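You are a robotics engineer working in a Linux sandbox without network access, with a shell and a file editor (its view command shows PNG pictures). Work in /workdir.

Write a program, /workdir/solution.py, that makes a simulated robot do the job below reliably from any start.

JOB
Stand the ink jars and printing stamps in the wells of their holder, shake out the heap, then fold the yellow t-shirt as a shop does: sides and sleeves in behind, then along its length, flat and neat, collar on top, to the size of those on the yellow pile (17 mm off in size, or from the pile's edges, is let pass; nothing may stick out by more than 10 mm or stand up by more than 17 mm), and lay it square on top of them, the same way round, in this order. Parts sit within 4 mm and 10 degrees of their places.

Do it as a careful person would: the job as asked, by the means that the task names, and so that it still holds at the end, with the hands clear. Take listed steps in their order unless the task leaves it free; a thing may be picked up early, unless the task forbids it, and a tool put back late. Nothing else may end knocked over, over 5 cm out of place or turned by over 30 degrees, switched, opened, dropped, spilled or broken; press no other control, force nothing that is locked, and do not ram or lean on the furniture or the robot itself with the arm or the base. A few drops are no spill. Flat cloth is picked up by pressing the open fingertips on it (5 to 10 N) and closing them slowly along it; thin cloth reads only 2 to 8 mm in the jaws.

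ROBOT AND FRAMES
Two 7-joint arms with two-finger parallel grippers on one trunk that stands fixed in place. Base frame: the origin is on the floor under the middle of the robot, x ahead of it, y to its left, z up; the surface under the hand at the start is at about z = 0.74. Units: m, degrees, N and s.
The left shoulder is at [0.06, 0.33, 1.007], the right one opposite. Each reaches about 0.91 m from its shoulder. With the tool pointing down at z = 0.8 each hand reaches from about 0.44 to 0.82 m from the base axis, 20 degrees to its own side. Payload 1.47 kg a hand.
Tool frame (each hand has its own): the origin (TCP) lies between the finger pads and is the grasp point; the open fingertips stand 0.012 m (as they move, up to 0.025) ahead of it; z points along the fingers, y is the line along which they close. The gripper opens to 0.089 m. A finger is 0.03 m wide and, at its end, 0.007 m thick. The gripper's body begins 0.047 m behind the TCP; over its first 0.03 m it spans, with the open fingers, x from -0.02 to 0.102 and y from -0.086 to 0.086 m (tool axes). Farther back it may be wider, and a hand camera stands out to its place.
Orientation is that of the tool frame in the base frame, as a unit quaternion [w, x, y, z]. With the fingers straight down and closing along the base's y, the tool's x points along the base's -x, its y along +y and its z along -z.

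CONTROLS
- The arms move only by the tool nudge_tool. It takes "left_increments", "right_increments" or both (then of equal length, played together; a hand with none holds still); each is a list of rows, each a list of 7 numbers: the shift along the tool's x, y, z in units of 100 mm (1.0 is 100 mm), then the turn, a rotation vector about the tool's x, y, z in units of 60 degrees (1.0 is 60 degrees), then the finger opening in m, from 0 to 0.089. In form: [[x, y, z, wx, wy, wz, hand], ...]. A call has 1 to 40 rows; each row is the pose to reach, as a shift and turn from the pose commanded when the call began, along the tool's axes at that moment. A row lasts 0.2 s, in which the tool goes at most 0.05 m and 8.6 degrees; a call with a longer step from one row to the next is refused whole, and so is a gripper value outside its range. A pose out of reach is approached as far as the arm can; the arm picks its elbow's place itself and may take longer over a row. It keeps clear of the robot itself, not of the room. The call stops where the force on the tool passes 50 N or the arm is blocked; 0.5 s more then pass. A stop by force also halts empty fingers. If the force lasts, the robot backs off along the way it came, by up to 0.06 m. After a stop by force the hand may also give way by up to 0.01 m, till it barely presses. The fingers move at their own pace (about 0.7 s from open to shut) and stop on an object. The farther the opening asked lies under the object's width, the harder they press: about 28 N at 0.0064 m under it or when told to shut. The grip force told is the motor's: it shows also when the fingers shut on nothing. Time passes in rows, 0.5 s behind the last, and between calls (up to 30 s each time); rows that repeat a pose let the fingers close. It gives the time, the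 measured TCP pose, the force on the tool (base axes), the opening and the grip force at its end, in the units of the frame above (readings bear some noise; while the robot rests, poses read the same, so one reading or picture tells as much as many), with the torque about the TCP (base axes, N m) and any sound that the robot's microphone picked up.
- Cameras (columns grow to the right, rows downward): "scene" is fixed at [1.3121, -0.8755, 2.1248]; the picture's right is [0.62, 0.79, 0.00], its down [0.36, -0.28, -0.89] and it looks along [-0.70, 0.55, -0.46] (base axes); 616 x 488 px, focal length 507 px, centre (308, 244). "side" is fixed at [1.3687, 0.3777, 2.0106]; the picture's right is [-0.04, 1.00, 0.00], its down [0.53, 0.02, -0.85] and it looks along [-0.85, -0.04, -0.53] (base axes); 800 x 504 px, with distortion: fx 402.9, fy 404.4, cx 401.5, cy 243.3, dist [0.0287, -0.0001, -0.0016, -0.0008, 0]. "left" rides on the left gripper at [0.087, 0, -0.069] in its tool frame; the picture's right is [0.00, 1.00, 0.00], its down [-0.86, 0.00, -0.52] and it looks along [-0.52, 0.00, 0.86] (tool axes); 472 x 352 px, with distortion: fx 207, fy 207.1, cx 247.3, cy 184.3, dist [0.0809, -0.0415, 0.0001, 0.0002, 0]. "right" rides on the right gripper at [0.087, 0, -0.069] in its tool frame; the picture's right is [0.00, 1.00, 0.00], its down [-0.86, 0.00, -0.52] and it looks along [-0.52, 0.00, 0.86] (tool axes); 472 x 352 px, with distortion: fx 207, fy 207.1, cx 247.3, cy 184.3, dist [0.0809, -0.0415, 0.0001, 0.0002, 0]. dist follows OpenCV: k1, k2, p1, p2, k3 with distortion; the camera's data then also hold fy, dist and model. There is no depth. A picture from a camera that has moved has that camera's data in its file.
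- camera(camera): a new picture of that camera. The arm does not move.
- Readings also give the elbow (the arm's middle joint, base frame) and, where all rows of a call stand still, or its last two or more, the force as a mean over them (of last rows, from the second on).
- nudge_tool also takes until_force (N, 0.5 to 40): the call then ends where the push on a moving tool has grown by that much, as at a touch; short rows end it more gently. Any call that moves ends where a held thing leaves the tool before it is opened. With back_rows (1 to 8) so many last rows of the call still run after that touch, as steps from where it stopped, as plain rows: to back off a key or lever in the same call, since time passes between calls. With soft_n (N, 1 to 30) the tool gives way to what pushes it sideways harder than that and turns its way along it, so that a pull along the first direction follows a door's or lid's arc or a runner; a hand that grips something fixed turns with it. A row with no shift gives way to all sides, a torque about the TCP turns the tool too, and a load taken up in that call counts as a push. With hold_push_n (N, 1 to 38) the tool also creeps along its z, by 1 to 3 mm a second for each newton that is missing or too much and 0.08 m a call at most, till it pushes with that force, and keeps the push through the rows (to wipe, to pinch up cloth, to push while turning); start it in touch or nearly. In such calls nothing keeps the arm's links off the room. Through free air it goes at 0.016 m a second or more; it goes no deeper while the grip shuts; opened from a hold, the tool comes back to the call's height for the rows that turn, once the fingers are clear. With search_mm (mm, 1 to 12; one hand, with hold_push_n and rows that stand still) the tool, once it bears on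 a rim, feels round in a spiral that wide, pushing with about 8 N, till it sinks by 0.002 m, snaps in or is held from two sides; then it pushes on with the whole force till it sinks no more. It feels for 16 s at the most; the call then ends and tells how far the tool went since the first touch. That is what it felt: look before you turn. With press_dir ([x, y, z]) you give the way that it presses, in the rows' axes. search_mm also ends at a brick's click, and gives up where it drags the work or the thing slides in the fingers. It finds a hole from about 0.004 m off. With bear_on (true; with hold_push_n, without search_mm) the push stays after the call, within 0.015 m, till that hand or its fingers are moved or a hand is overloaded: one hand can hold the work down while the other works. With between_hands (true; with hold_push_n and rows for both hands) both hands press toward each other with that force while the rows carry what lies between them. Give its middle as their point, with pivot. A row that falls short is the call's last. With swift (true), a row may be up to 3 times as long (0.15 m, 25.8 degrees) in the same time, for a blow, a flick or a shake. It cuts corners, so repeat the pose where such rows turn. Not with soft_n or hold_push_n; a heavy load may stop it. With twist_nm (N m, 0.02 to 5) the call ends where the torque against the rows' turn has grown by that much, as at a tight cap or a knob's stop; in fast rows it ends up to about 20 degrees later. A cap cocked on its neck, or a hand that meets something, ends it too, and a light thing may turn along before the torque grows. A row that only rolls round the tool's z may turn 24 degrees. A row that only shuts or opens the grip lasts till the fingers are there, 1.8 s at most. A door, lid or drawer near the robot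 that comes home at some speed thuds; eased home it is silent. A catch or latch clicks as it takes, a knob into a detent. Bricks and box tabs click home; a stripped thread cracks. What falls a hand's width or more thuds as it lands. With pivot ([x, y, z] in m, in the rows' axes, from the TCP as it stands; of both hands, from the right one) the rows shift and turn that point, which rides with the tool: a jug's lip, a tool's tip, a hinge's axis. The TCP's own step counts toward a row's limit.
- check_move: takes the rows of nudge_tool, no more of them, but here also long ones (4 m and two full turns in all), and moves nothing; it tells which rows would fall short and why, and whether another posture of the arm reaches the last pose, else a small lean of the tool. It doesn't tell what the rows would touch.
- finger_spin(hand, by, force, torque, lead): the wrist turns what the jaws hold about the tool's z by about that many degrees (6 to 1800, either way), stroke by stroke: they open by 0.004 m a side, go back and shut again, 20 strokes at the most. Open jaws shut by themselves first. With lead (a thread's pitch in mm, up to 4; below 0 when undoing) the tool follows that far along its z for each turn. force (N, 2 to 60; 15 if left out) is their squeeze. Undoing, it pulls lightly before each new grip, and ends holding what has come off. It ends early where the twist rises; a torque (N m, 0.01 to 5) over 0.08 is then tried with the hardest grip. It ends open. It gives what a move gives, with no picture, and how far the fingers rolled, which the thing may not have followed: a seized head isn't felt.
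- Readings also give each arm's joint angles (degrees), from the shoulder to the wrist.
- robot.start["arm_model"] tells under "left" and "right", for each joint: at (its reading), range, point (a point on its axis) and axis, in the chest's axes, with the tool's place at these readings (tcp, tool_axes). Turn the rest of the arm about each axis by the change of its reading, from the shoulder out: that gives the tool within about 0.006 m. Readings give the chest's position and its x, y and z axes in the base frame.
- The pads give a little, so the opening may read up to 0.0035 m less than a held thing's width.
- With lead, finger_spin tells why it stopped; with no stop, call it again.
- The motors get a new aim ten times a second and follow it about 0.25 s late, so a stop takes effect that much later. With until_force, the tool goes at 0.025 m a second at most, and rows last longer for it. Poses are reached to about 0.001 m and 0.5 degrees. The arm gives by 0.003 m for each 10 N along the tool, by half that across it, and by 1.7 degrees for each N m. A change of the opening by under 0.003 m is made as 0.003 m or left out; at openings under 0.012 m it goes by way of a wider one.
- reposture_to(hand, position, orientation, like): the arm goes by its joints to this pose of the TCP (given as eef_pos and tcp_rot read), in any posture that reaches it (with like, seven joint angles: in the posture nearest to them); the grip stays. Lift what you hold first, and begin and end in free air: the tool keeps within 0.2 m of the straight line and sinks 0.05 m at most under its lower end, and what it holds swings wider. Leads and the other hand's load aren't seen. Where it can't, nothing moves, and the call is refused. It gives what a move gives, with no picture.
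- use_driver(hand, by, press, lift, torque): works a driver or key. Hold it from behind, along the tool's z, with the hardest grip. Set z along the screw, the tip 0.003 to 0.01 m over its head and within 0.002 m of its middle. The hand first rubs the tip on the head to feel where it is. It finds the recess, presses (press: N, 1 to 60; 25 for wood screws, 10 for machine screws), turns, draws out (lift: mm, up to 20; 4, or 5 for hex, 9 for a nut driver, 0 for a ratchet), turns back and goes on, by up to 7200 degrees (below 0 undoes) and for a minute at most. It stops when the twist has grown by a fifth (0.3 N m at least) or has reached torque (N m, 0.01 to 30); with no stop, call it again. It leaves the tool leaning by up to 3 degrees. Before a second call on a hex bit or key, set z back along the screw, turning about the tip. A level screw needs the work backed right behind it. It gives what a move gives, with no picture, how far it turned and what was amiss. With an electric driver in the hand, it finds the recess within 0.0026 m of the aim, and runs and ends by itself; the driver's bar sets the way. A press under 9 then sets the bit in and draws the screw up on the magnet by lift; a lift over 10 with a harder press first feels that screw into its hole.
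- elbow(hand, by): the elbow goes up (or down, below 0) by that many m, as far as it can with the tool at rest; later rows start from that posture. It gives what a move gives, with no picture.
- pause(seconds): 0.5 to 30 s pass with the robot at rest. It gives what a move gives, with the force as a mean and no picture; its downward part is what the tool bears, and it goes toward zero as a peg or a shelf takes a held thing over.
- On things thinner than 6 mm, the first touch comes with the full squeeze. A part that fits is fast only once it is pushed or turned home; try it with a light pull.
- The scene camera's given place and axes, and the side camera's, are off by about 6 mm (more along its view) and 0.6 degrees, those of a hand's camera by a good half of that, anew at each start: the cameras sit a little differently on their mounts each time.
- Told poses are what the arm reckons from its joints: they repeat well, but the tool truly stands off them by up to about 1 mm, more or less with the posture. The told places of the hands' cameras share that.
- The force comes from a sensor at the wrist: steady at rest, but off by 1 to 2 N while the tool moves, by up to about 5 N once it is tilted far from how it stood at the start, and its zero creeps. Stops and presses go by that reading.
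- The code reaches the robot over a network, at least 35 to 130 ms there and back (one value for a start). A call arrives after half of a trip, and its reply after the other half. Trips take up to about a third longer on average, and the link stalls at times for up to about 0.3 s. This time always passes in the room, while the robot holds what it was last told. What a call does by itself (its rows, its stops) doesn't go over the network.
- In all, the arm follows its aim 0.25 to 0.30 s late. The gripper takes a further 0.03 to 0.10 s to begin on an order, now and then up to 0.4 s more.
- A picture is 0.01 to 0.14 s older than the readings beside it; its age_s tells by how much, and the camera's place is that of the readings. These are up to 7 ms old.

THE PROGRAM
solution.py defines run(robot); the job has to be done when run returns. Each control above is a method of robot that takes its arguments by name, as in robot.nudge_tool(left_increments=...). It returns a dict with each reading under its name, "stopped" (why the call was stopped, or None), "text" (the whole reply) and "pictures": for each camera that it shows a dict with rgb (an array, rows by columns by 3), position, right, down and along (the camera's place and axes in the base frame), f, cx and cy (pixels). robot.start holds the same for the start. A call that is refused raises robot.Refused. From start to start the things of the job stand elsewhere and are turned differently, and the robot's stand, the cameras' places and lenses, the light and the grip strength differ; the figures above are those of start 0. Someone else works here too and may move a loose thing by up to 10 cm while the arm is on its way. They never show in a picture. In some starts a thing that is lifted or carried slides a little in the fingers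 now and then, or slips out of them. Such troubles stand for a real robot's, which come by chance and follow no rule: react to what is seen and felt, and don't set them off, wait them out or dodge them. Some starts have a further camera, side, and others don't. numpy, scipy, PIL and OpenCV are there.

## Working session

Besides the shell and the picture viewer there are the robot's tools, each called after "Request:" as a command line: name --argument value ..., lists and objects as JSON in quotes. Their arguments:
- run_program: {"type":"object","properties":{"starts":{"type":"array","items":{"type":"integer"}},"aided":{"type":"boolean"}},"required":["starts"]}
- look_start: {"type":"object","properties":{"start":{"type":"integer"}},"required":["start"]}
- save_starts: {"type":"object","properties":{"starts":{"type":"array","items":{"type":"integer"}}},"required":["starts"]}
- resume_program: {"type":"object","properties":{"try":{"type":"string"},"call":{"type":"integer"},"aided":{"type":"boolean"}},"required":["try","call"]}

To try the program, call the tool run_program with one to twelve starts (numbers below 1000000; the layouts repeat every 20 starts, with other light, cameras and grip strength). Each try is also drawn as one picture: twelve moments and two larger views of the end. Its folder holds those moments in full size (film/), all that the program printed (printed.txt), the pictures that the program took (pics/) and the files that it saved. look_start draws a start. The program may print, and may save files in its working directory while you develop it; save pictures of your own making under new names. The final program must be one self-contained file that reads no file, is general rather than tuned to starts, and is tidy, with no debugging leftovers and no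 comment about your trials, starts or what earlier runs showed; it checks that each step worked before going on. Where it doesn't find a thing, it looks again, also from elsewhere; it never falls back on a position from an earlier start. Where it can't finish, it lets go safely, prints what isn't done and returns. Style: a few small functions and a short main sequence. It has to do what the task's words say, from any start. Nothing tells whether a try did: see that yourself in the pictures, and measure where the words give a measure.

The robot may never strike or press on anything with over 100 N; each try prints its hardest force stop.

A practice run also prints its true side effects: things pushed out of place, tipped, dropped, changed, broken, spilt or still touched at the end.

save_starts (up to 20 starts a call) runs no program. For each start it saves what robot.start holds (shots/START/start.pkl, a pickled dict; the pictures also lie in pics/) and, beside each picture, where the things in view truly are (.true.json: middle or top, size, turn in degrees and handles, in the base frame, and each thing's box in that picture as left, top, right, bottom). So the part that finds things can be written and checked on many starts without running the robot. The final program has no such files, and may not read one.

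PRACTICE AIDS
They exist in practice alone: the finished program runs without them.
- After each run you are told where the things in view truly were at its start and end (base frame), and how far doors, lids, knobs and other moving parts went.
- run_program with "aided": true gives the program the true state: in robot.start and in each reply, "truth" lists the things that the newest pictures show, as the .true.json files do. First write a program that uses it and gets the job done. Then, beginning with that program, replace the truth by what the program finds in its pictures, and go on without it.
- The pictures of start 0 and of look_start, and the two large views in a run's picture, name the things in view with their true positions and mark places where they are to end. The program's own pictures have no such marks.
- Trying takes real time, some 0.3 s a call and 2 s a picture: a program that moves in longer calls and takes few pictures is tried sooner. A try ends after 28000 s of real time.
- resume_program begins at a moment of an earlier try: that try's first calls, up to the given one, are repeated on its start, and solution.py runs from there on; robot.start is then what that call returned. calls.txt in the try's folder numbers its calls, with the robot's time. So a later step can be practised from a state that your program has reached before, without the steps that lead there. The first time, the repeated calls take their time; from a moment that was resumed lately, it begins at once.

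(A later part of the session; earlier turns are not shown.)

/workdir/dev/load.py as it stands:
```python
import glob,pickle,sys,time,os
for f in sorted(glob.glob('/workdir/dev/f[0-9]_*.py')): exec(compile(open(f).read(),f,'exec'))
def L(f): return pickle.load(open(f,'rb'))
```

Request:
run_program --starts '[2,4,7,8,9,10,12,15,0,1,16,17]' --aided true

```text
start 2: the program ran to its end; ended at 460 s after 265 calls; force stops 0; side effects: none; picture: runs/015_start2/film.png
truly, at the start (base frame, m): fabric ink jar middle [0.315, 0.128, 0.775], turned -90.0 degrees; fabric ink jar middle [0.383, 0.14, 0.775], turned -90.0 degrees; fabric ink jar middle [0.451, 0.128, 0.775], turned -90.0 degrees; printing stamp middle [0.516, 0.133, 0.767], turned -90.0 degrees; printing stamp middle [0.572, 0.133, 0.767], turned -90.0 degrees; yellow t-shirt middle [0.317, -0.151, 0.772], its own corners (two of the hem, then the upper outer ends) [[0.396, -0.147, 0.741], [0.324, -0.156, 0.741], [0.268, -0.053, 0.741], [0.372, -0.228, 0.741]], the middle of its top edge [0.233, -0.129, 0.745], 21% lying open; ink holder middle [0.44, 0.246, 0.757], turned -90.0 degrees; ink board middle [0.44, 0.188, 0.748], turned -90.0 degrees
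truly, at the end (base frame, m): fabric ink jar middle [0.319, 0.244, 0.781], turned -82.0 degrees; fabric ink jar middle [0.381, 0.244, 0.781], turned -91.0 degrees; fabric ink jar middle [0.443, 0.244, 0.781], turned -90.0 degrees; printing stamp middle [0.502, 0.242, 0.773], turned -90.0 degrees; printing stamp middle [0.556, 0.243, 0.773], turned -91.0 degrees; yellow t-shirt middle [0.573, -0.715, 0.795], its own corners (two of the hem, then the upper outer ends) [[0.668, -0.737, 0.791], [0.664, -0.771, 0.793], [0.598, -0.704, 0.791], [0.617, -0.643, 0.782]], the middle of its top edge [0.662, -0.732, 0.794], 26% lying open; folded yellow t-shirt middle [0.578, -0.704, 0.771], turned -101.0 degrees; ink holder middle [0.435, 0.244, 0.757], turned -90.0 degrees; ink board middle [0.437, 0.187, 0.748], turned -90.0 degrees

start 4: the program ran to its end; ended at 418 s after 234 calls; force stops 0; side effects: none; picture: runs/015_start4/film.png
truly, at the start (base frame, m): fabric ink jar middle [0.315, 0.128, 0.775], turned -90.0 degrees; fabric ink jar middle [0.383, 0.14, 0.775], turned -90.0 degrees; fabric ink jar middle [0.451, 0.128, 0.775], turned -90.0 degrees; printing stamp middle [0.516, 0.133, 0.767], turned -90.0 degrees; printing stamp middle [0.572, 0.133, 0.767], turned -90.0 degrees; yellow t-shirt middle [0.317, -0.151, 0.772], its own corners (two of the hem, then the upper outer ends) [[0.396, -0.147, 0.741], [0.324, -0.156, 0.741], [0.268, -0.053, 0.741], [0.372, -0.228, 0.741]], the middle of its top edge [0.233, -0.129, 0.745], 21% lying open; ink holder middle [0.44, 0.246, 0.757], turned -90.0 degrees; ink board middle [0.44, 0.188, 0.748], turned -90.0 degrees
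truly, at the end (base frame, m): fabric ink jar middle [0.324, 0.246, 0.781], turned -90.0 degrees; fabric ink jar middle [0.386, 0.245, 0.781], turned -90.0 degrees; fabric ink jar middle [0.448, 0.245, 0.781], turned -90.0 degrees; printing stamp middle [0.507, 0.246, 0.773], turned -89.0 degrees; printing stamp middle [0.56, 0.246, 0.773], turned -90.0 degrees; yellow t-shirt middle [0.596, -0.627, 0.794], its own corners (two of the hem, then the upper outer ends) [[0.685, -0.664, 0.8], [0.669, -0.668, 0.795], [0.65, -0.63, 0.797], [0.636, -0.545, 0.789]], the middle of its top edge [0.678, -0.664, 0.799], 26% lying open; folded yellow t-shirt middle [0.59, -0.613, 0.771], turned -119.0 degrees; ink holder middle [0.44, 0.246, 0.757], turned -90.0 degrees; ink board middle [0.44, 0.188, 0.748], turned -90.0 degrees

start 7: the program ran to its end; ended at 385 s after 215 calls; force stops 0; side effects: none; picture: runs/015_start7/film.png
truly, at the start (base frame, m): fabric ink jar middle [0.315, 0.128, 0.775], turned -90.0 degrees; fabric ink jar middle [0.383, 0.14, 0.775], turned -90.0 degrees; fabric ink jar middle [0.451, 0.128, 0.775], turned -90.0 degrees; printing stamp middle [0.516, 0.133, 0.767], turned -90.0 degrees; printing stamp middle [0.572, 0.133, 0.767], turned -90.0 degrees; yellow t-shirt middle [0.317, -0.151, 0.772], its own corners (two of the hem, then the upper outer ends) [[0.396, -0.147, 0.741], [0.324, -0.156, 0.741], [0.268, -0.053, 0.741], [0.372, -0.228, 0.741]], the middle of its top edge [0.233, -0.129, 0.745], 21% lying open; ink holder middle [0.44, 0.246, 0.757], turned -90.0 degrees; ink board middle [0.44, 0.188, 0.748], turned -90.0 degrees
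truly, at the end (base frame, m): fabric ink jar middle [0.323, 0.244, 0.781], turned -90.0 degrees; fabric ink jar middle [0.384, 0.244, 0.781], turned -90.0 degrees; fabric ink jar middle [0.446, 0.244, 0.781], turned -91.0 degrees; printing stamp middle [0.506, 0.246, 0.773], turned -91.0 degrees; printing stamp middle [0.56, 0.246, 0.773], turned -90.0 degrees; yellow t-shirt middle [0.462, -0.673, 0.785], its own corners (two of the hem, then the upper outer ends) [[0.581, -0.63, 0.75], [0.546, -0.725, 0.801], [0.503, -0.694, 0.797], [0.46, -0.553, 0.742]], the middle of its top edge [0.557, -0.703, 0.791], 35% lying open; folded yellow t-shirt middle [0.452, -0.683, 0.771], turned -106.0 degrees; folded yellow t-shirt middle [0.452, -0.684, 0.75], turned -106.0 degrees; ink holder middle [0.44, 0.246, 0.757], turned -90.0 degrees; ink board middle [0.44, 0.188, 0.748], turned -90.0 degrees

start 8: the program ran to its end; ended at 489 s after 303 calls; force stops 0; side effects: none; picture: runs/015_start8/film.png
truly, at the start (base frame, m): fabric ink jar middle [0.315, 0.128, 0.775], turned -90.0 degrees; fabric ink jar middle [0.383, 0.14, 0.775], turned -90.0 degrees; fabric ink jar middle [0.451, 0.128, 0.775], turned -90.0 degrees; printing stamp middle [0.516, 0.133, 0.767], turned -90.0 degrees; printing stamp middle [0.572, 0.133, 0.767], turned -90.0 degrees; yellow t-shirt middle [0.317, -0.151, 0.772], its own corners (two of the hem, then the upper outer ends) [[0.396, -0.147, 0.741], [0.324, -0.156, 0.741], [0.268, -0.053, 0.741], [0.372, -0.228, 0.741]], the middle of its top edge [0.233, -0.129, 0.745], 21% lying open; ink holder middle [0.44, 0.246, 0.757], turned -90.0 degrees; ink board middle [0.44, 0.188, 0.748], turned -90.0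 degrees
truly, at the end (base frame, m): fabric ink jar middle [0.315, 0.128, 0.775], turned -90.0 degrees; fabric ink jar middle [0.385, 0.246, 0.781], turned -91.0 degrees; fabric ink jar middle [0.451, 0.128, 0.775], turned -90.0 degrees; printing stamp middle [0.516, 0.133, 0.767], turned -90.0 degrees; printing stamp middle [0.561, 0.246, 0.773], turned -89.0 degrees; yellow t-shirt middle [0.661, -0.694, 0.787], its own corners (two of the hem, then the upper outer ends) [[0.738, -0.573, 0.754], [0.76, -0.703, 0.793], [0.694, -0.657, 0.788], [0.616, -0.584, 0.741]], the middle of its top edge [0.755, -0.676, 0.787], 34% lying open; folded yellow t-shirt middle [0.661, -0.696, 0.771], turned -69.0 degrees; folded yellow t-shirt middle [0.663, -0.694, 0.75], turned -69.0 degrees; ink holder middle [0.44, 0.246, 0.757], turned -90.0 degrees; ink board middle [0.44, 0.188, 0.748], turned -90.0 degrees

start 9: the program ran to its end; ended at 456 s after 257 calls; force stops 0; side effects: none; picture: runs/015_start9/film.png
truly, at the start (base frame, m): fabric ink jar middle [0.315, 0.128, 0.775], turned -90.0 degrees; fabric ink jar middle [0.383, 0.14, 0.775], turned -90.0 degrees; fabric ink jar middle [0.451, 0.128, 0.775], turned -90.0 degrees; printing stamp middle [0.516, 0.133, 0.767], turned -90.0 degrees; printing stamp middle [0.572, 0.133, 0.767], turned -90.0 degrees; yellow t-shirt middle [0.317, -0.151, 0.772], its own corners (two of the hem, then the upper outer ends) [[0.396, -0.147, 0.741], [0.324, -0.156, 0.741], [0.268, -0.053, 0.741], [0.372, -0.228, 0.741]], the middle of its top edge [0.233, -0.129, 0.745], 21% lying open; ink holder middle [0.44, 0.246, 0.757], turned -90.0 degrees; ink board middle [0.44, 0.188, 0.748],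 turned -90.0 degrees
truly, at the end (base frame, m): fabric ink jar middle [0.324, 0.245, 0.781], turned -91.0 degrees; fabric ink jar middle [0.384, 0.246, 0.781], turned -90.0 degrees; fabric ink jar middle [0.448, 0.247, 0.781], turned -90.0 degrees; printing stamp middle [0.507, 0.246, 0.773], turned -89.0 degrees; printing stamp middle [0.561, 0.247, 0.773], turned -89.0 degrees; yellow t-shirt middle [0.655, -0.669, 0.792], its own corners (two of the hem, then the upper outer ends) [[0.754, -0.669, 0.781], [0.714, -0.732, 0.793], [0.684, -0.657, 0.787], [0.627, -0.556, 0.741]], the middle of its top edge [0.749, -0.688, 0.768], 29% lying open; folded yellow t-shirt middle [0.62, -0.659, 0.771], turned -110.0 degrees; folded yellow t-shirt middle [0.618, -0.657, 0.75], turned -111.0 degrees; ink holder middle [0.44, 0.246, 0.757], turned -90.0 degrees; ink board middle [0.44, 0.188, 0.748], turned -90.0 degrees

start 10: the program ran to its end; ended at 395 s after 246 calls; force stops 0; side effects: tee pile was pushed out of place; printed tee is still touched; picture: runs/015_start10/film.png
truly, at the start (base frame, m): fabric ink jar middle [0.315, 0.128, 0.775], turned -90.0 degrees; fabric ink jar middle [0.383, 0.14, 0.775], turned -90.0 degrees; fabric ink jar middle [0.451, 0.128, 0.775], turned -90.0 degrees; printing stamp middle [0.516, 0.133, 0.767], turned -90.0 degrees; printing stamp middle [0.572, 0.133, 0.767], turned -90.0 degrees; yellow t-shirt middle [0.317, -0.151, 0.772], its own corners (two of the hem, then the upper outer ends) [[0.396, -0.147, 0.741], [0.324, -0.156, 0.741], [0.268, -0.053, 0.741], [0.372, -0.228, 0.741]], the middle of its top edge [0.233, -0.129, 0.745], 21% lying open; ink holder middle [0.44,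 0.246, 0.757], turned -90.0 degrees; ink board middle [0.44, 0.188, 0.748], turned -90.0 degrees
truly, at the end (base frame, m): fabric ink jar middle [0.324, 0.244, 0.781], turned -90.0 degrees; fabric ink jar middle [0.387, 0.244, 0.781], turned -90.0 degrees; fabric ink jar middle [0.448, 0.246, 0.781], turned -90.0 degrees; printing stamp middle [0.509, 0.246, 0.773], turned -91.0 degrees; printing stamp middle [0.562, 0.245, 0.773], turned -90.0 degrees; yellow t-shirt middle [0.451, -0.147, 0.747], its own corners (two of the hem, then the upper outer ends) [[0.672, -0.06, 0.754], [0.67, -0.139, 0.752], [0.319, -0.12, 0.753], [0.361, -0.157, 0.765]], the middle of its top edge [0.263, -0.173, 0.746], 52% lying open; folded yellow t-shirt middle [0.423, -0.409, 0.771], turned -77.0 degrees; folded yellow t-shirt middle [0.429, -0.404, 0.75], turned -78.0 degrees; ink board middle [0.441, 0.188, 0.748], turned -90.0 degrees; ink holder middle [0.441, 0.246, 0.757], turned -90.0 degrees
EXC Trouble('a hand holds no cloth')

start 12: the program ran to its end; ended at 447 s after 263 calls; force stops 0; side effects: none; picture: runs/015_start12/film.png
truly, at the start (base frame, m): fabric ink jar middle [0.315, 0.128, 0.775], turned -90.0 degrees; fabric ink jar middle [0.383, 0.14, 0.775], turned -90.0 degrees; fabric ink jar middle [0.451, 0.128, 0.775], turned -90.0 degrees; printing stamp middle [0.516, 0.133, 0.767], turned -90.0 degrees; printing stamp middle [0.572, 0.133, 0.767], turned -90.0 degrees; yellow t-shirt middle [0.317, -0.151, 0.772], its own corners (two of the hem, then the upper outer ends) [[0.396, -0.147, 0.741], [0.324, -0.156, 0.741], [0.268, -0.053, 0.741], [0.372, -0.228, 0.741]], the middle of its top edge [0.233, -0.129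, 0.745], 21% lying open; ink holder middle [0.44, 0.246, 0.757], turned -90.0 degrees; ink board middle [0.44, 0.188, 0.748], turned -90.0 degrees
truly, at the end (base frame, m): fabric ink jar middle [0.325, 0.246, 0.781], turned -90.0 degrees; fabric ink jar middle [0.386, 0.247, 0.781], turned -90.0 degrees; fabric ink jar middle [0.449, 0.246, 0.781], turned -90.0 degrees; printing stamp middle [0.508, 0.245, 0.773], turned -90.0 degrees; printing stamp middle [0.562, 0.245, 0.773], turned -89.0 degrees; yellow t-shirt middle [0.564, -0.746, 0.793], its own corners (two of the hem, then the upper outer ends) [[0.673, -0.715, 0.794], [0.656, -0.75, 0.79], [0.621, -0.716, 0.795], [0.529, -0.657, 0.774]], the middle of its top edge [0.671, -0.726, 0.795], 28% lying open; folded yellow t-shirt middle [0.57, -0.747, 0.771], turned -87.0 degrees; folded yellow t-shirt middle [0.573, -0.746, 0.75], turned -89.0 degrees; ink holder middle [0.44, 0.246, 0.757], turned -90.0 degrees; ink board middle [0.44, 0.188, 0.748], turned -90.0 degrees

start 15: the program ran to its end; ended at 412 s after 227 calls; force stops 0; side effects: none; picture: runs/015_start15/film.png
truly, at the start (base frame, m): fabric ink jar middle [0.315, 0.128, 0.775], turned -90.0 degrees; fabric ink jar middle [0.383, 0.14, 0.775], turned -90.0 degrees; fabric ink jar middle [0.451, 0.128, 0.775], turned -90.0 degrees; printing stamp middle [0.516, 0.133, 0.767], turned -90.0 degrees; printing stamp middle [0.572, 0.133, 0.767], turned -90.0 degrees; yellow t-shirt middle [0.317, -0.151, 0.772], its own corners (two of the hem, then the upper outer ends) [[0.396, -0.147, 0.741], [0.324, -0.156, 0.741], [0.268, -0.053, 0.741], [0.372, -0.228, 0.741]], the middle of its top edge [0.233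, -0.129, 0.745], 21% lying open; ink holder middle [0.44, 0.246, 0.757], turned -90.0 degrees; ink board middle [0.44, 0.188, 0.748], turned -90.0 degrees
truly, at the end (base frame, m): fabric ink jar middle [0.323, 0.246, 0.781], turned -90.0 degrees; fabric ink jar middle [0.386, 0.246, 0.781], turned -90.0 degrees; fabric ink jar middle [0.447, 0.245, 0.781], turned -90.0 degrees; printing stamp middle [0.508, 0.245, 0.773], turned -90.0 degrees; printing stamp middle [0.561, 0.246, 0.773], turned -90.0 degrees; yellow t-shirt middle [0.663, -0.645, 0.792], its own corners (two of the hem, then the upper outer ends) [[0.774, -0.599, 0.783], [0.727, -0.64, 0.787], [0.698, -0.649, 0.796], [0.626, -0.526, 0.741]], the middle of its top edge [0.769, -0.667, 0.776], 29% lying open; folded yellow t-shirt middle [0.638, -0.636, 0.771], turned -101.0 degrees; folded yellow t-shirt middle [0.644, -0.645, 0.75], turned -101.0 degrees; ink holder middle [0.44, 0.246, 0.757], turned -90.0 degrees; ink board middle [0.44, 0.188, 0.748], turned -90.0 degrees

start 0: the program ran to its end; ended at 419 s after 237 calls; force stops 0; side effects: none; picture: runs/015_start0/film.png
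truly, at the start (base frame, m): fabric ink jar middle [0.315, 0.128, 0.775], turned -90.0 degrees; fabric ink jar middle [0.383, 0.14, 0.775], turned -90.0 degrees; fabric ink jar middle [0.451, 0.128, 0.775], turned -90.0 degrees; printing stamp middle [0.516, 0.133, 0.767], turned -90.0 degrees; printing stamp middle [0.572, 0.133, 0.767], turned -90.0 degrees; yellow t-shirt middle [0.323, -0.133, 0.772], its own corners (two of the hem, then the upper outer ends) [[0.244, -0.138, 0.741], [0.316, -0.129, 0.741], [0.372, -0.231, 0.741], [0.268, -0.056, 0.741]], the middle of its top edge [0.407, -0.155, 0.745], 21% lying open; ink holder middle [0.44, 0.246, 0.757], turned -90.0 degrees; ink board middle [0.44, 0.188, 0.748], turned -90.0 degrees
truly, at the end (base frame, m): fabric ink jar middle [0.324, 0.245, 0.781], turned -90.0 degrees; fabric ink jar middle [0.386, 0.245, 0.781], turned -91.0 degrees; fabric ink jar middle [0.448, 0.245, 0.781], turned -90.0 degrees; printing stamp middle [0.507, 0.246, 0.773], turned -91.0 degrees; printing stamp middle [0.562, 0.246, 0.773], turned -90.0 degrees; yellow t-shirt middle [0.564, -0.651, 0.789], its own corners (two of the hem, then the upper outer ends) [[0.592, -0.514, 0.742], [0.685, -0.61, 0.782], [0.584, -0.627, 0.796], [0.459, -0.618, 0.745]], the middle of its top edge [0.62, -0.629, 0.793], 34% lying open; folded yellow t-shirt middle [0.559, -0.663, 0.771], turned -58.0 degrees; folded yellow t-shirt middle [0.554, -0.669, 0.75], turned -59.0 degrees; ink holder middle [0.44, 0.246, 0.757], turned -90.0 degrees; ink board middle [0.44, 0.188, 0.748], turned -90.0 degrees

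start 1: the program ran to its end; ended at 408 s after 241 calls; force stops 0; side effects: none; picture: runs/015_start1/film.png
truly, at the start (base frame, m): fabric ink jar middle [0.315, 0.128, 0.775], turned -90.0 degrees; fabric ink jar middle [0.383, 0.14, 0.775], turned -90.0 degrees; fabric ink jar middle [0.451, 0.128, 0.775], turned -90.0 degrees; printing stamp middle [0.516, 0.133, 0.767], turned -90.0 degrees; printing stamp middle [0.572, 0.133, 0.767], turned -90.0 degrees; yellow t-shirt middle [0.323, -0.133, 0.772], its own corners (two of the hem, then the upper outer ends) [[0.244, -0.138, 0.741], [0.316, -0.129, 0.741], [0.372, -0.231, 0.741], [0.268, -0.056, 0.741]], the middle of its top edge [0.407, -0.155, 0.745], 21% lying open; ink holder middle [0.44, 0.246, 0.757], turned -90.0 degrees; ink board middle [0.44, 0.188, 0.748], turned -90.0 degrees
truly, at the end (base frame, m): fabric ink jar middle [0.323, 0.244, 0.781], turned -90.0 degrees; fabric ink jar middle [0.384, 0.247, 0.781], turned -90.0 degrees; fabric ink jar middle [0.449, 0.247, 0.781], turned -90.0 degrees; printing stamp middle [0.507, 0.245, 0.773], turned -91.0 degrees; printing stamp middle [0.562, 0.246, 0.773], turned -90.0 degrees; yellow t-shirt middle [0.617, -0.639, 0.792], its own corners (two of the hem, then the upper outer ends) [[0.647, -0.517, 0.765], [0.691, -0.639, 0.791], [0.657, -0.632, 0.787], [0.525, -0.556, 0.767]], the middle of its top edge [0.707, -0.593, 0.786], 30% lying open; folded yellow t-shirt middle [0.601, -0.65, 0.771], turned -64.0 degrees; ink holder middle [0.44, 0.246, 0.757], turned -90.0 degrees; ink board middle [0.44, 0.188, 0.748], turned -90.0 degrees

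start 16: the program ran to its end; ended at 549 s after 321 calls; force stops 0; side effects: tee pile was pushed out of place; picture: runs/015_start16/film.png
truly, at the start (base frame, m): fabric ink jar middle [0.315, 0.128, 0.775], turned -90.0 degrees; fabric ink jar middle [0.383, 0.14, 0.775], turned -90.0 degrees; fabric ink jar middle [0.451, 0.128, 0.775], turned -90.0 degrees; printing stamp middle [0.516, 0.133, 0.767], turned -90.0 degrees; printing stamp middle [0.572, 0.133, 0.767], turned -90.0 degrees; yellow t-shirt middle [0.323, -0.133, 0.772], its own corners (two of the hem, then the upper outer ends) [[0.244, -0.138, 0.741], [0.316, -0.129, 0.741], [0.372, -0.231, 0.741], [0.268, -0.056, 0.741]], the middle of its top edge [0.407, -0.155, 0.745], 21% lying open; ink holder middle [0.44, 0.246, 0.757], turned -90.0 degrees; ink board middle [0.44, 0.188, 0.748], turned -90.0 degrees
truly, at the end (base frame, m): fabric ink jar middle [0.315, 0.128, 0.775], turned -90.0 degrees; fabric ink jar middle [0.385, 0.246, 0.781], turned -90.0 degrees; fabric ink jar middle [0.451, 0.128, 0.775], turned -90.0 degrees; printing stamp middle [0.516, 0.133, 0.767], turned -90.0 degrees; printing stamp middle [0.573, 0.133, 0.767], turned -90.0 degrees; yellow t-shirt middle [0.634, -0.677, 0.773], its own corners (two of the hem, then the upper outer ends) [[0.73, -0.617, 0.764], [0.734, -0.764, 0.787], [0.649, -0.711, 0.79], [0.637, -0.537, 0.741]], the middle of its top edge [0.711, -0.715, 0.802], 29% lying open; folded yellow t-shirt middle [0.752, -0.731, 0.771], turned -85.0 degrees; ink holder middle [0.44, 0.246, 0.757], turned -90.0 degrees; folded yellow t-shirt middle [0.765, -0.738, 0.75], turned -98.0 degrees; ink board middle [0.44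, 0.188, 0.748], turned -90.0 degrees

start 17: the program ran to its end; ended at 478 s after 295 calls; force stops 0; side effects: tee pile was pushed out of place; printed tee is still touched; picture: runs/015_start17/film.png
truly, at the start (base frame, m): fabric ink jar middle [0.315, 0.128, 0.775], turned -90.0 degrees; fabric ink jar middle [0.383, 0.14, 0.775], turned -90.0 degrees; fabric ink jar middle [0.451, 0.128, 0.775], turned -90.0 degrees; printing stamp middle [0.516, 0.133, 0.767], turned -90.0 degrees; printing stamp middle [0.572, 0.133, 0.767], turned -90.0 degrees; yellow t-shirt middle [0.323, -0.133, 0.772], its own corners (two of the hem, then the upper outer ends) [[0.244, -0.137, 0.741], [0.316, -0.128, 0.741], [0.372, -0.231, 0.741], [0.268, -0.056, 0.741]], the middle of its top edge [0.407, -0.155, 0.745], 21% lying open; ink holder middle [0.44, 0.246, 0.757], turned -90.0 degrees; ink board middle [0.44, 0.188, 0.748], turned -90.0 degrees
truly, at the end (base frame, m): fabric ink jar middle [0.325, 0.246, 0.781], turned -90.0 degrees; fabric ink jar middle [0.387, 0.245, 0.781], turned -91.0 degrees; fabric ink jar middle [0.447, 0.244, 0.781], turned -90.0 degrees; printing stamp middle [0.509, 0.244, 0.773], turned -91.0 degrees; printing stamp middle [0.563, 0.246, 0.773], turned -90.0 degrees; yellow t-shirt middle [0.455, -0.18, 0.764], its own corners (two of the hem, then the upper outer ends) [[0.657, -0.066, 0.763], [0.657, -0.155, 0.748], [0.342, -0.211, 0.802], [0.387, -0.178, 0.76]], the middle of its top edge [0.288, -0.235, 0.765], 47% lying open; folded yellow t-shirt middle [0.424, -0.426, 0.771], turned -67.0 degrees; folded yellow t-shirt middle [0.422, -0.43, 0.75], turned -67.0 degrees; ink board middle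 [0.441, 0.188, 0.748], turned -90.0 degrees; ink holder middle [0.441, 0.245, 0.757], turned -90.0 degrees
EXC Trouble('stopped in row 4 (left hand): the held thing left the tool; the commanded pose is now the measured one')
```

```bash
cd /workdir; cat dev/sheet.py; for d in runs/015_start*; do echo "$d seat: $(grep -c 'lower_into True' $d/log.txt) ok $(grep -c 'lower_into False' $d/log.txt) bad $(grep -c 'TROUBLE seat' $d/log.txt) trouble; $(grep -E '^SNAP [0-9]+ (A|B|F|S|P1|P2) ' $d/log.txt | awk '{printf "%s:c%s:%s ",$3,$5,$6}') $(grep -A1 ^take_sh $d/log.txt | grep -o -E ' g0\.[0-9]+' | tr -d '\n') $(grep -c TEXT $d/log.txt)"; done; grep -h -E "TROUBLE|TEXT" runs/015_start*/log.txt | sed -E 's/ [0-9]+ / /' | cut -c1-120 | sort | uniq -c
```

```text
import sys, glob, os, pickle, cv2, numpy as np
sys.path.insert(0,'/workdir/dev')
exec(open('/workdir/dev/load.py').read())
def hmap(p, c, half=0.17, res=0.002, z0=0.735, z1=0.85):
    xy=np.asarray(c)+np.stack(np.meshgrid(np.arange(-half,half,res),np.arange(-half,half,res),indexing='ij'),-1)
    zs=np.arange(z0,z1,0.002); S=[]
    for z in zs:
        a,b=[np.log(colours(q,xy,z).sum(2)+20) for q in (p,p['mate'])]
        a,b=[cv2.GaussianBlur(t,(0,0),0.6)-cv2.GaussianBlur(t,(0,0),3) for t in (a,b)]
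        G=lambda t:cv2.GaussianBlur(t,(0,0),2.6)
        S.append(G(a*b)/np.sqrt(G(a*a)*G(b*b)+1e-9))
    S=gaussian_filter1d(np.array(S),0.8,axis=0); h=cv2.medianBlur(zs[S.argmax(0)].astype(np.float32),5)
    return xy,h,S.max(0)
def tile(f,size=340):
    p=L(f); T=[]
    if 'raw' in f: 
        im=p['rgb'][...,::-1]; T=[cv2.resize(im,(int(size*im.shape[1]/im.shape[0]),size),interpolation=cv2.INTER_AREA)]
    else:
        t=p.get('truth'); half=float(os.environ.get('H',0.24))
        c=t['centre'][:2] if t and not ('pile0' in f or 'near' in f) else (p['position']+p['along']*(0.76-p['position'][2])/p['along'][2])[:2]
        z=t['centre'][2]+0.005 if t else 0.75
        res=2*half/size; xy=np.asarray(c)+np.stack(np.meshgrid(*[np.arange(size)*res-half]*2,indexing='ij'),-1)
        im=colours(p,xy,z); im=(im*min(2,200/np.percentile(im[...,0],97))).clip(0,255).astype(np.uint8)[...,::-1].copy()
        if t:
            for q,col in zip(t['own_corners']+[t['neck']],[(0,0,255),(255,0,255),(255,0,0),(255,255,0),(255,255,255)]): cv2.circle(im,(int((q[1]-c[1]+half)/res),int((q[0]-c[0]+half)/res)),3,col,1)
            cv2.putText(im,'%.3f'%t['top_z'],(3,size-5),0,0.42,(255,255,255),1)
        T=[im]
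        if 'mate' in p and not os.environ.get('NOH'):
            xy,h,q=hmap(p,c,half); r,g,b=colours(p,xy,z).transpose(2,0,1); m=(r-b>0.42*r+4)
            base=0.782 if t and t['centre'][2]>0.775 else 0.74
            v=cv2.applyColorMap(((h-base)/0.05*255).clip(0,255).astype(np.uint8),cv2.COLORMAP_TURBO); v[~m]=0
            v=cv2.resize(v,(size,size)); k=cv2.erode(m.astype(np.uint8),np.ones((7,7)))>0
            if k.any(): cv2.putText(v,'p10/50/90/99 '+' '.join('%d'%(1000*(x-base)) for x in np.percentile(h[k],[10,50,90,99])),(3,size-5),0,0.42,(255,255,255),1)
            T.append(v)
    im=np.hstack(T); cv2.putText(im,f.split('/')[-2].split('start')[-1]+' '+os.path.basename(f)[5:-4],(3,12),0,0.42,(255,255,255),1); return im
if __name__=='__main__':
    out,size,W=sys.argv[1],int(sys.argv[2]),int(sys.argv[3]); rows=[[]]
    for f in sys.argv[4:]:
        if f=='/': rows.append([]); continue
        im=tile(f,size)
        if sum(t.shape[1] for t in rows[-1])+im.shape[1]>W: rows.append([])
        rows[-1].append(im)
    rows=[np.hstack(r) for r in rows if r]; W=max(r.shape[1] for r in rows)
    cv2.imwrite(out,np.vstack([cv2.copyMakeBorder(r,0,0,0,W-r.shape[1],0) for r in rows]))
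runs/015_start0 seat: 5 ok 0 bad 1 trouble; A:c133:0.784 B:c147:0.779 B:c162:0.772 F:c178:0.782 S:c192:0.787 P1:c223:0.824 P2:c231:0.823   g0.0024 g0.0046 0
runs/015_start1 seat: 5 ok 0 bad 1 trouble; A:c150:0.775 B:c165:0.774 F:c182:0.768 S:c196:0.8 P1:c227:0.832 P2:c235:0.829   g0.0025 g0.0047 1
runs/015_start10 seat: 5 ok 1 bad 0 trouble; A:c171:0.774 B:c186:0.771 F:c202:0.765 S:c216:0.772   0
runs/015_start12 seat: 5 ok 0 bad 3 trouble; A:c171:0.773 B:c186:0.773 F:c202:0.762 S:c216:0.782 P1:c249:0.821 P2:c257:0.819   g0.0035 g0.0038 0
runs/015_start15 seat: 5 ok 0 bad 0 trouble; A:c124:0.775 B:c138:0.771 F:c154:0.768 S:c168:0.778 P1:c207:0.821 P2:c215:0.828   g0.0019 g0.0032 0
runs/015_start16 seat: 1 ok 0 bad 15 trouble; A:c182:0.784 B:c196:0.784 B:c211:0.77 B:c226:0.78 F:c242:0.786 S:c256:0.789 P1:c301:0.828 P2:c309:0.824   g0.0036 g0.0021 0
runs/015_start17 seat: 5 ok 2 bad 2 trouble; A:c216:0.779 B:c229:0.781 B:c244:0.773 F:c260:0.775 S:c274:0.782   g0.0 g0.0031 1
runs/015_start2 seat: 5 ok 1 bad 1 trouble; A:c172:0.769 B:c188:0.769 F:c204:0.769 S:c218:0.779 P1:c251:0.832 P2:c259:0.824   g0.002 g0.0067 0
runs/015_start4 seat: 5 ok 0 bad 0 trouble; A:c130:0.767 B:c145:0.774 F:c161:0.766 S:c175:0.785 P1:c214:0.831 P2:c222:0.818   g0.0034 g0.0057 0
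runs/015_start7 seat: 5 ok 0 bad 0 trouble; A:c123:0.769 B:c138:0.774 F:c153:0.77 S:c167:0.779 P1:c201:0.834 P2:c209:0.812   g0.0025 g0.0039 0
runs/015_start8 seat: 2 ok 0 bad 14 trouble; A:c210:0.773 B:c225:0.775 F:c241:0.766 S:c255:0.771 P1:c289:0.829 P2:c297:0.817   g0.002 g0.0041 0
runs/015_start9 seat: 5 ok 1 bad 1 trouble; A:c164:0.774 B:c179:0.778 F:c195:0.764 S:c209:0.779 P1:c243:0.827 P2:c251:0.834   g0.0025 g0.004 0
      1   TEXT t: 477.4 left_eef_pos: [0.3307, -0.1279, 0.8683] left_tcp_rot: [0.074, 0.763, -0.635, 0.095] left_ft_force: [-0.5
      1   TEXT t: 66.1 left_eef_pos: [0.5076, 0.226, 0.8311] left_tcp_rot: [0.002, 1.0, -0.007, -0.001] left_ft_force: [-0.2, -0
      1 TROUBLE lay_on_pile stopped in row 4 (left hand): the held thing left the tool; the commanded pose is now the measured o
     36 TROUBLE seat a thing has been moved
      1 TROUBLE seat stopped in row 6 (left hand): the held thing left the tool; the commanded pose is now the measured one
      1 TROUBLE seat the fingers met something beside the stamp
      1 TROUBLE take_shoulders a hand holds no cloth
```

```bash
cd /workdir; H=0.26 NOH=1 python3 dev/sheet.py v/a.png 310 1900 $(for s in 2 4 7 8 9 10 12 15 0 1 16 17; do ls runs/015_start$s/shot*_F.pkl runs/015_start$s/shot*_S.pkl; done); H=0.19 python3 dev/sheet.py v/b.png 235 1900 $(for s in 2 4 7 8 9 12 15 0 1 16; do ls runs/015_start$s/shot*_P[12].pkl; done)
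```

```text
(no output)
```

View /workdir/v/a.png

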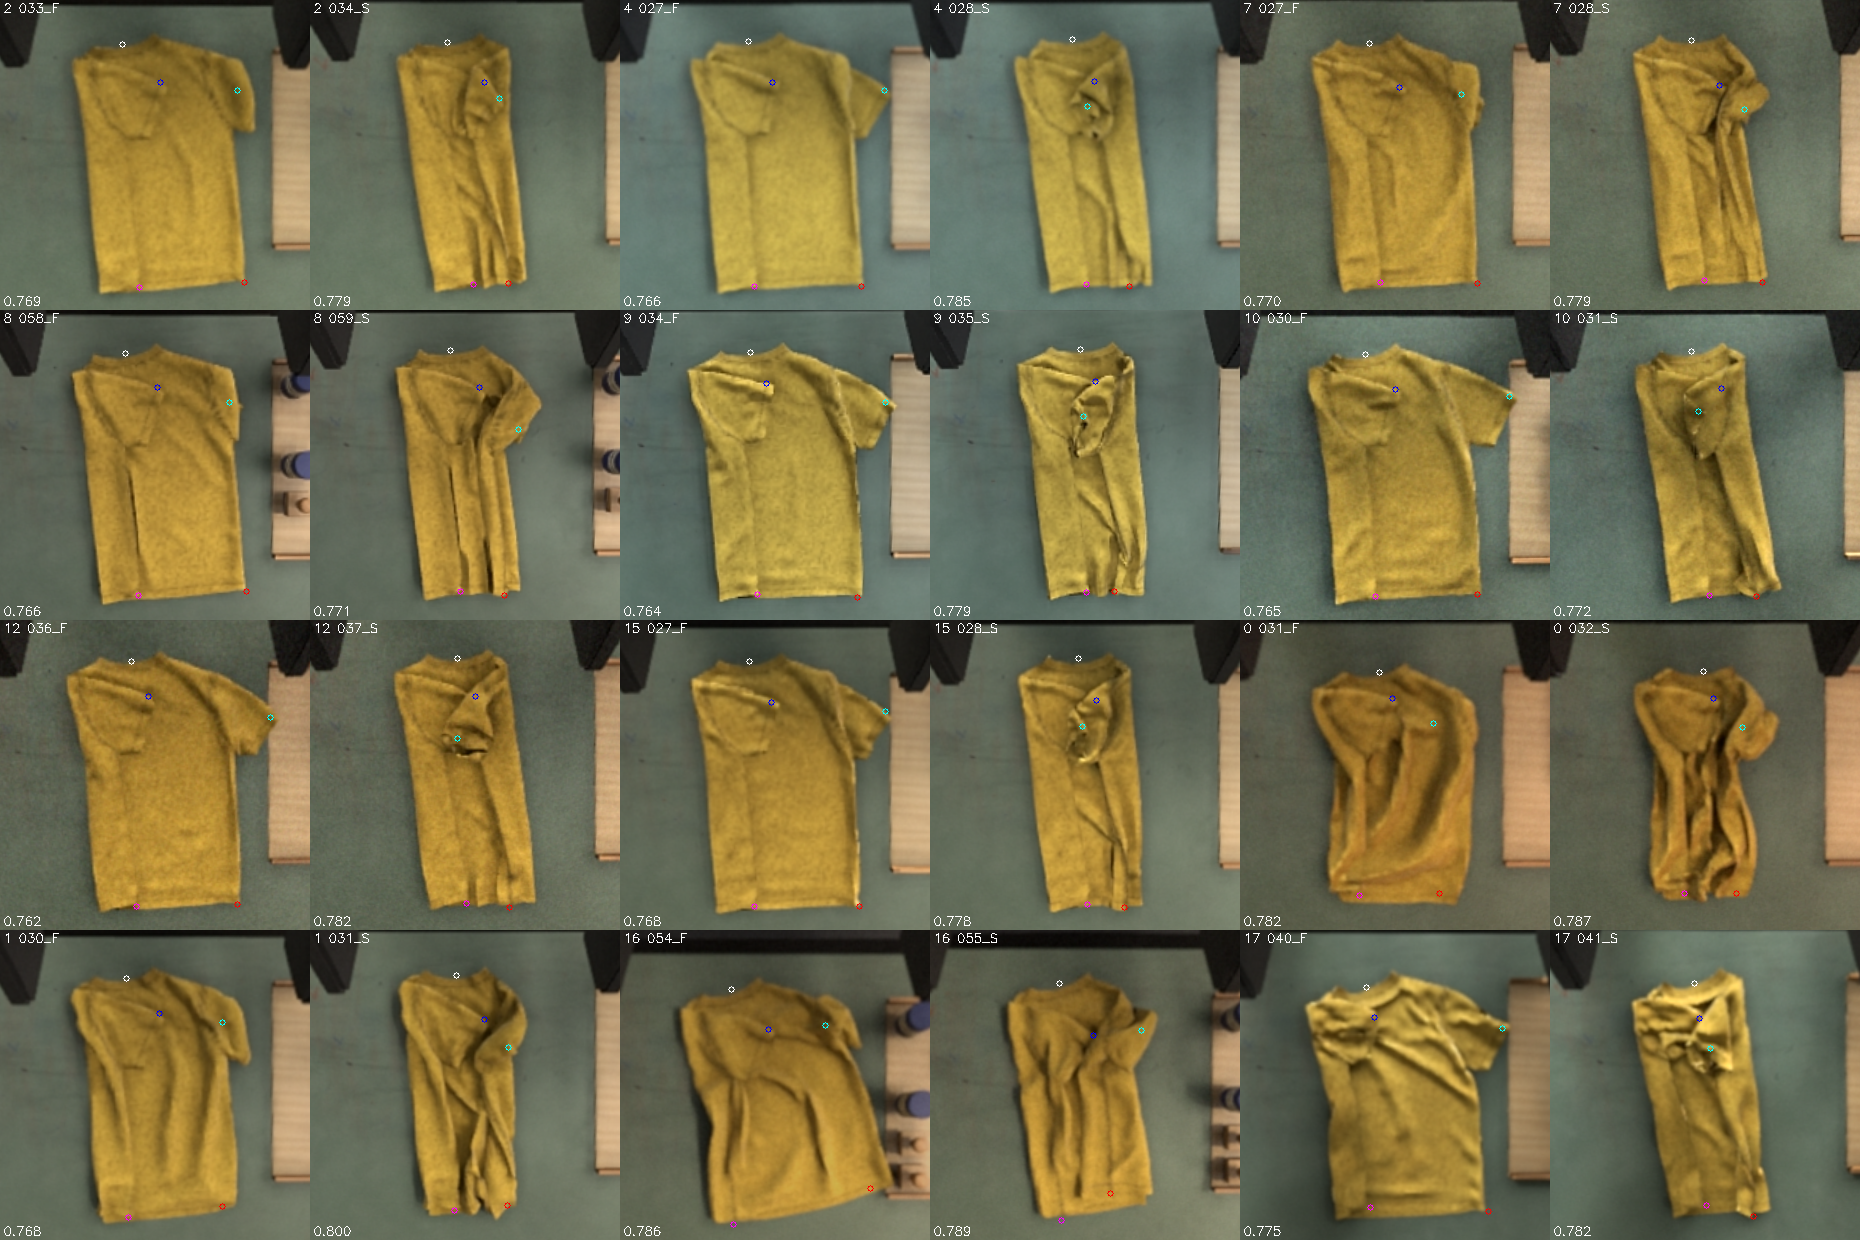

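View /workdir/v/b.png

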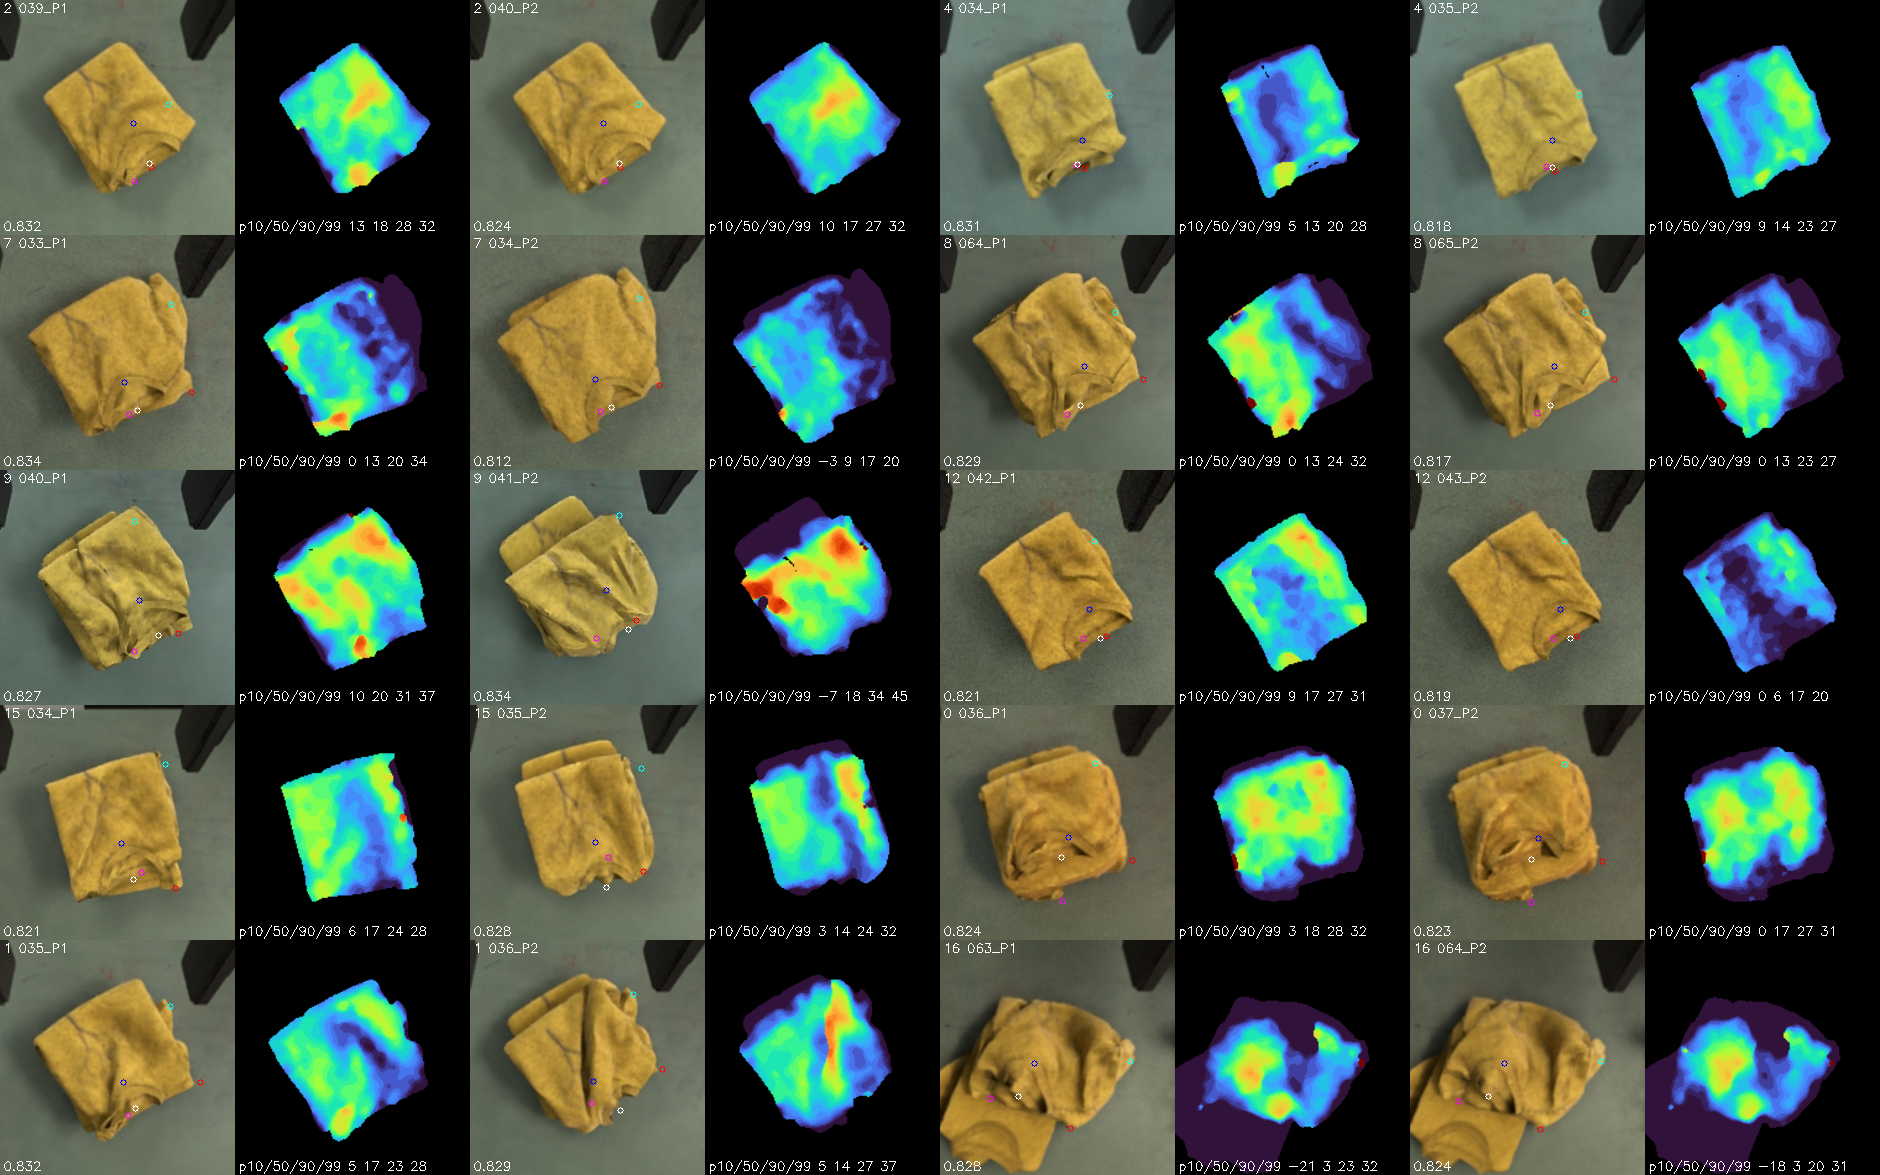

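```bash
cd /workdir; H=0.3 NOH=1 python3 dev/sheet.py v/a.png 310 1900 $(for s in 0 1 16 17; do ls runs/015_start$s/shot*_[AB].pkl; done; for s in 2 7 8 10 12 15; do ls runs/015_start$s/shot*_B.pkl; done)
```

```text
(no output)
```

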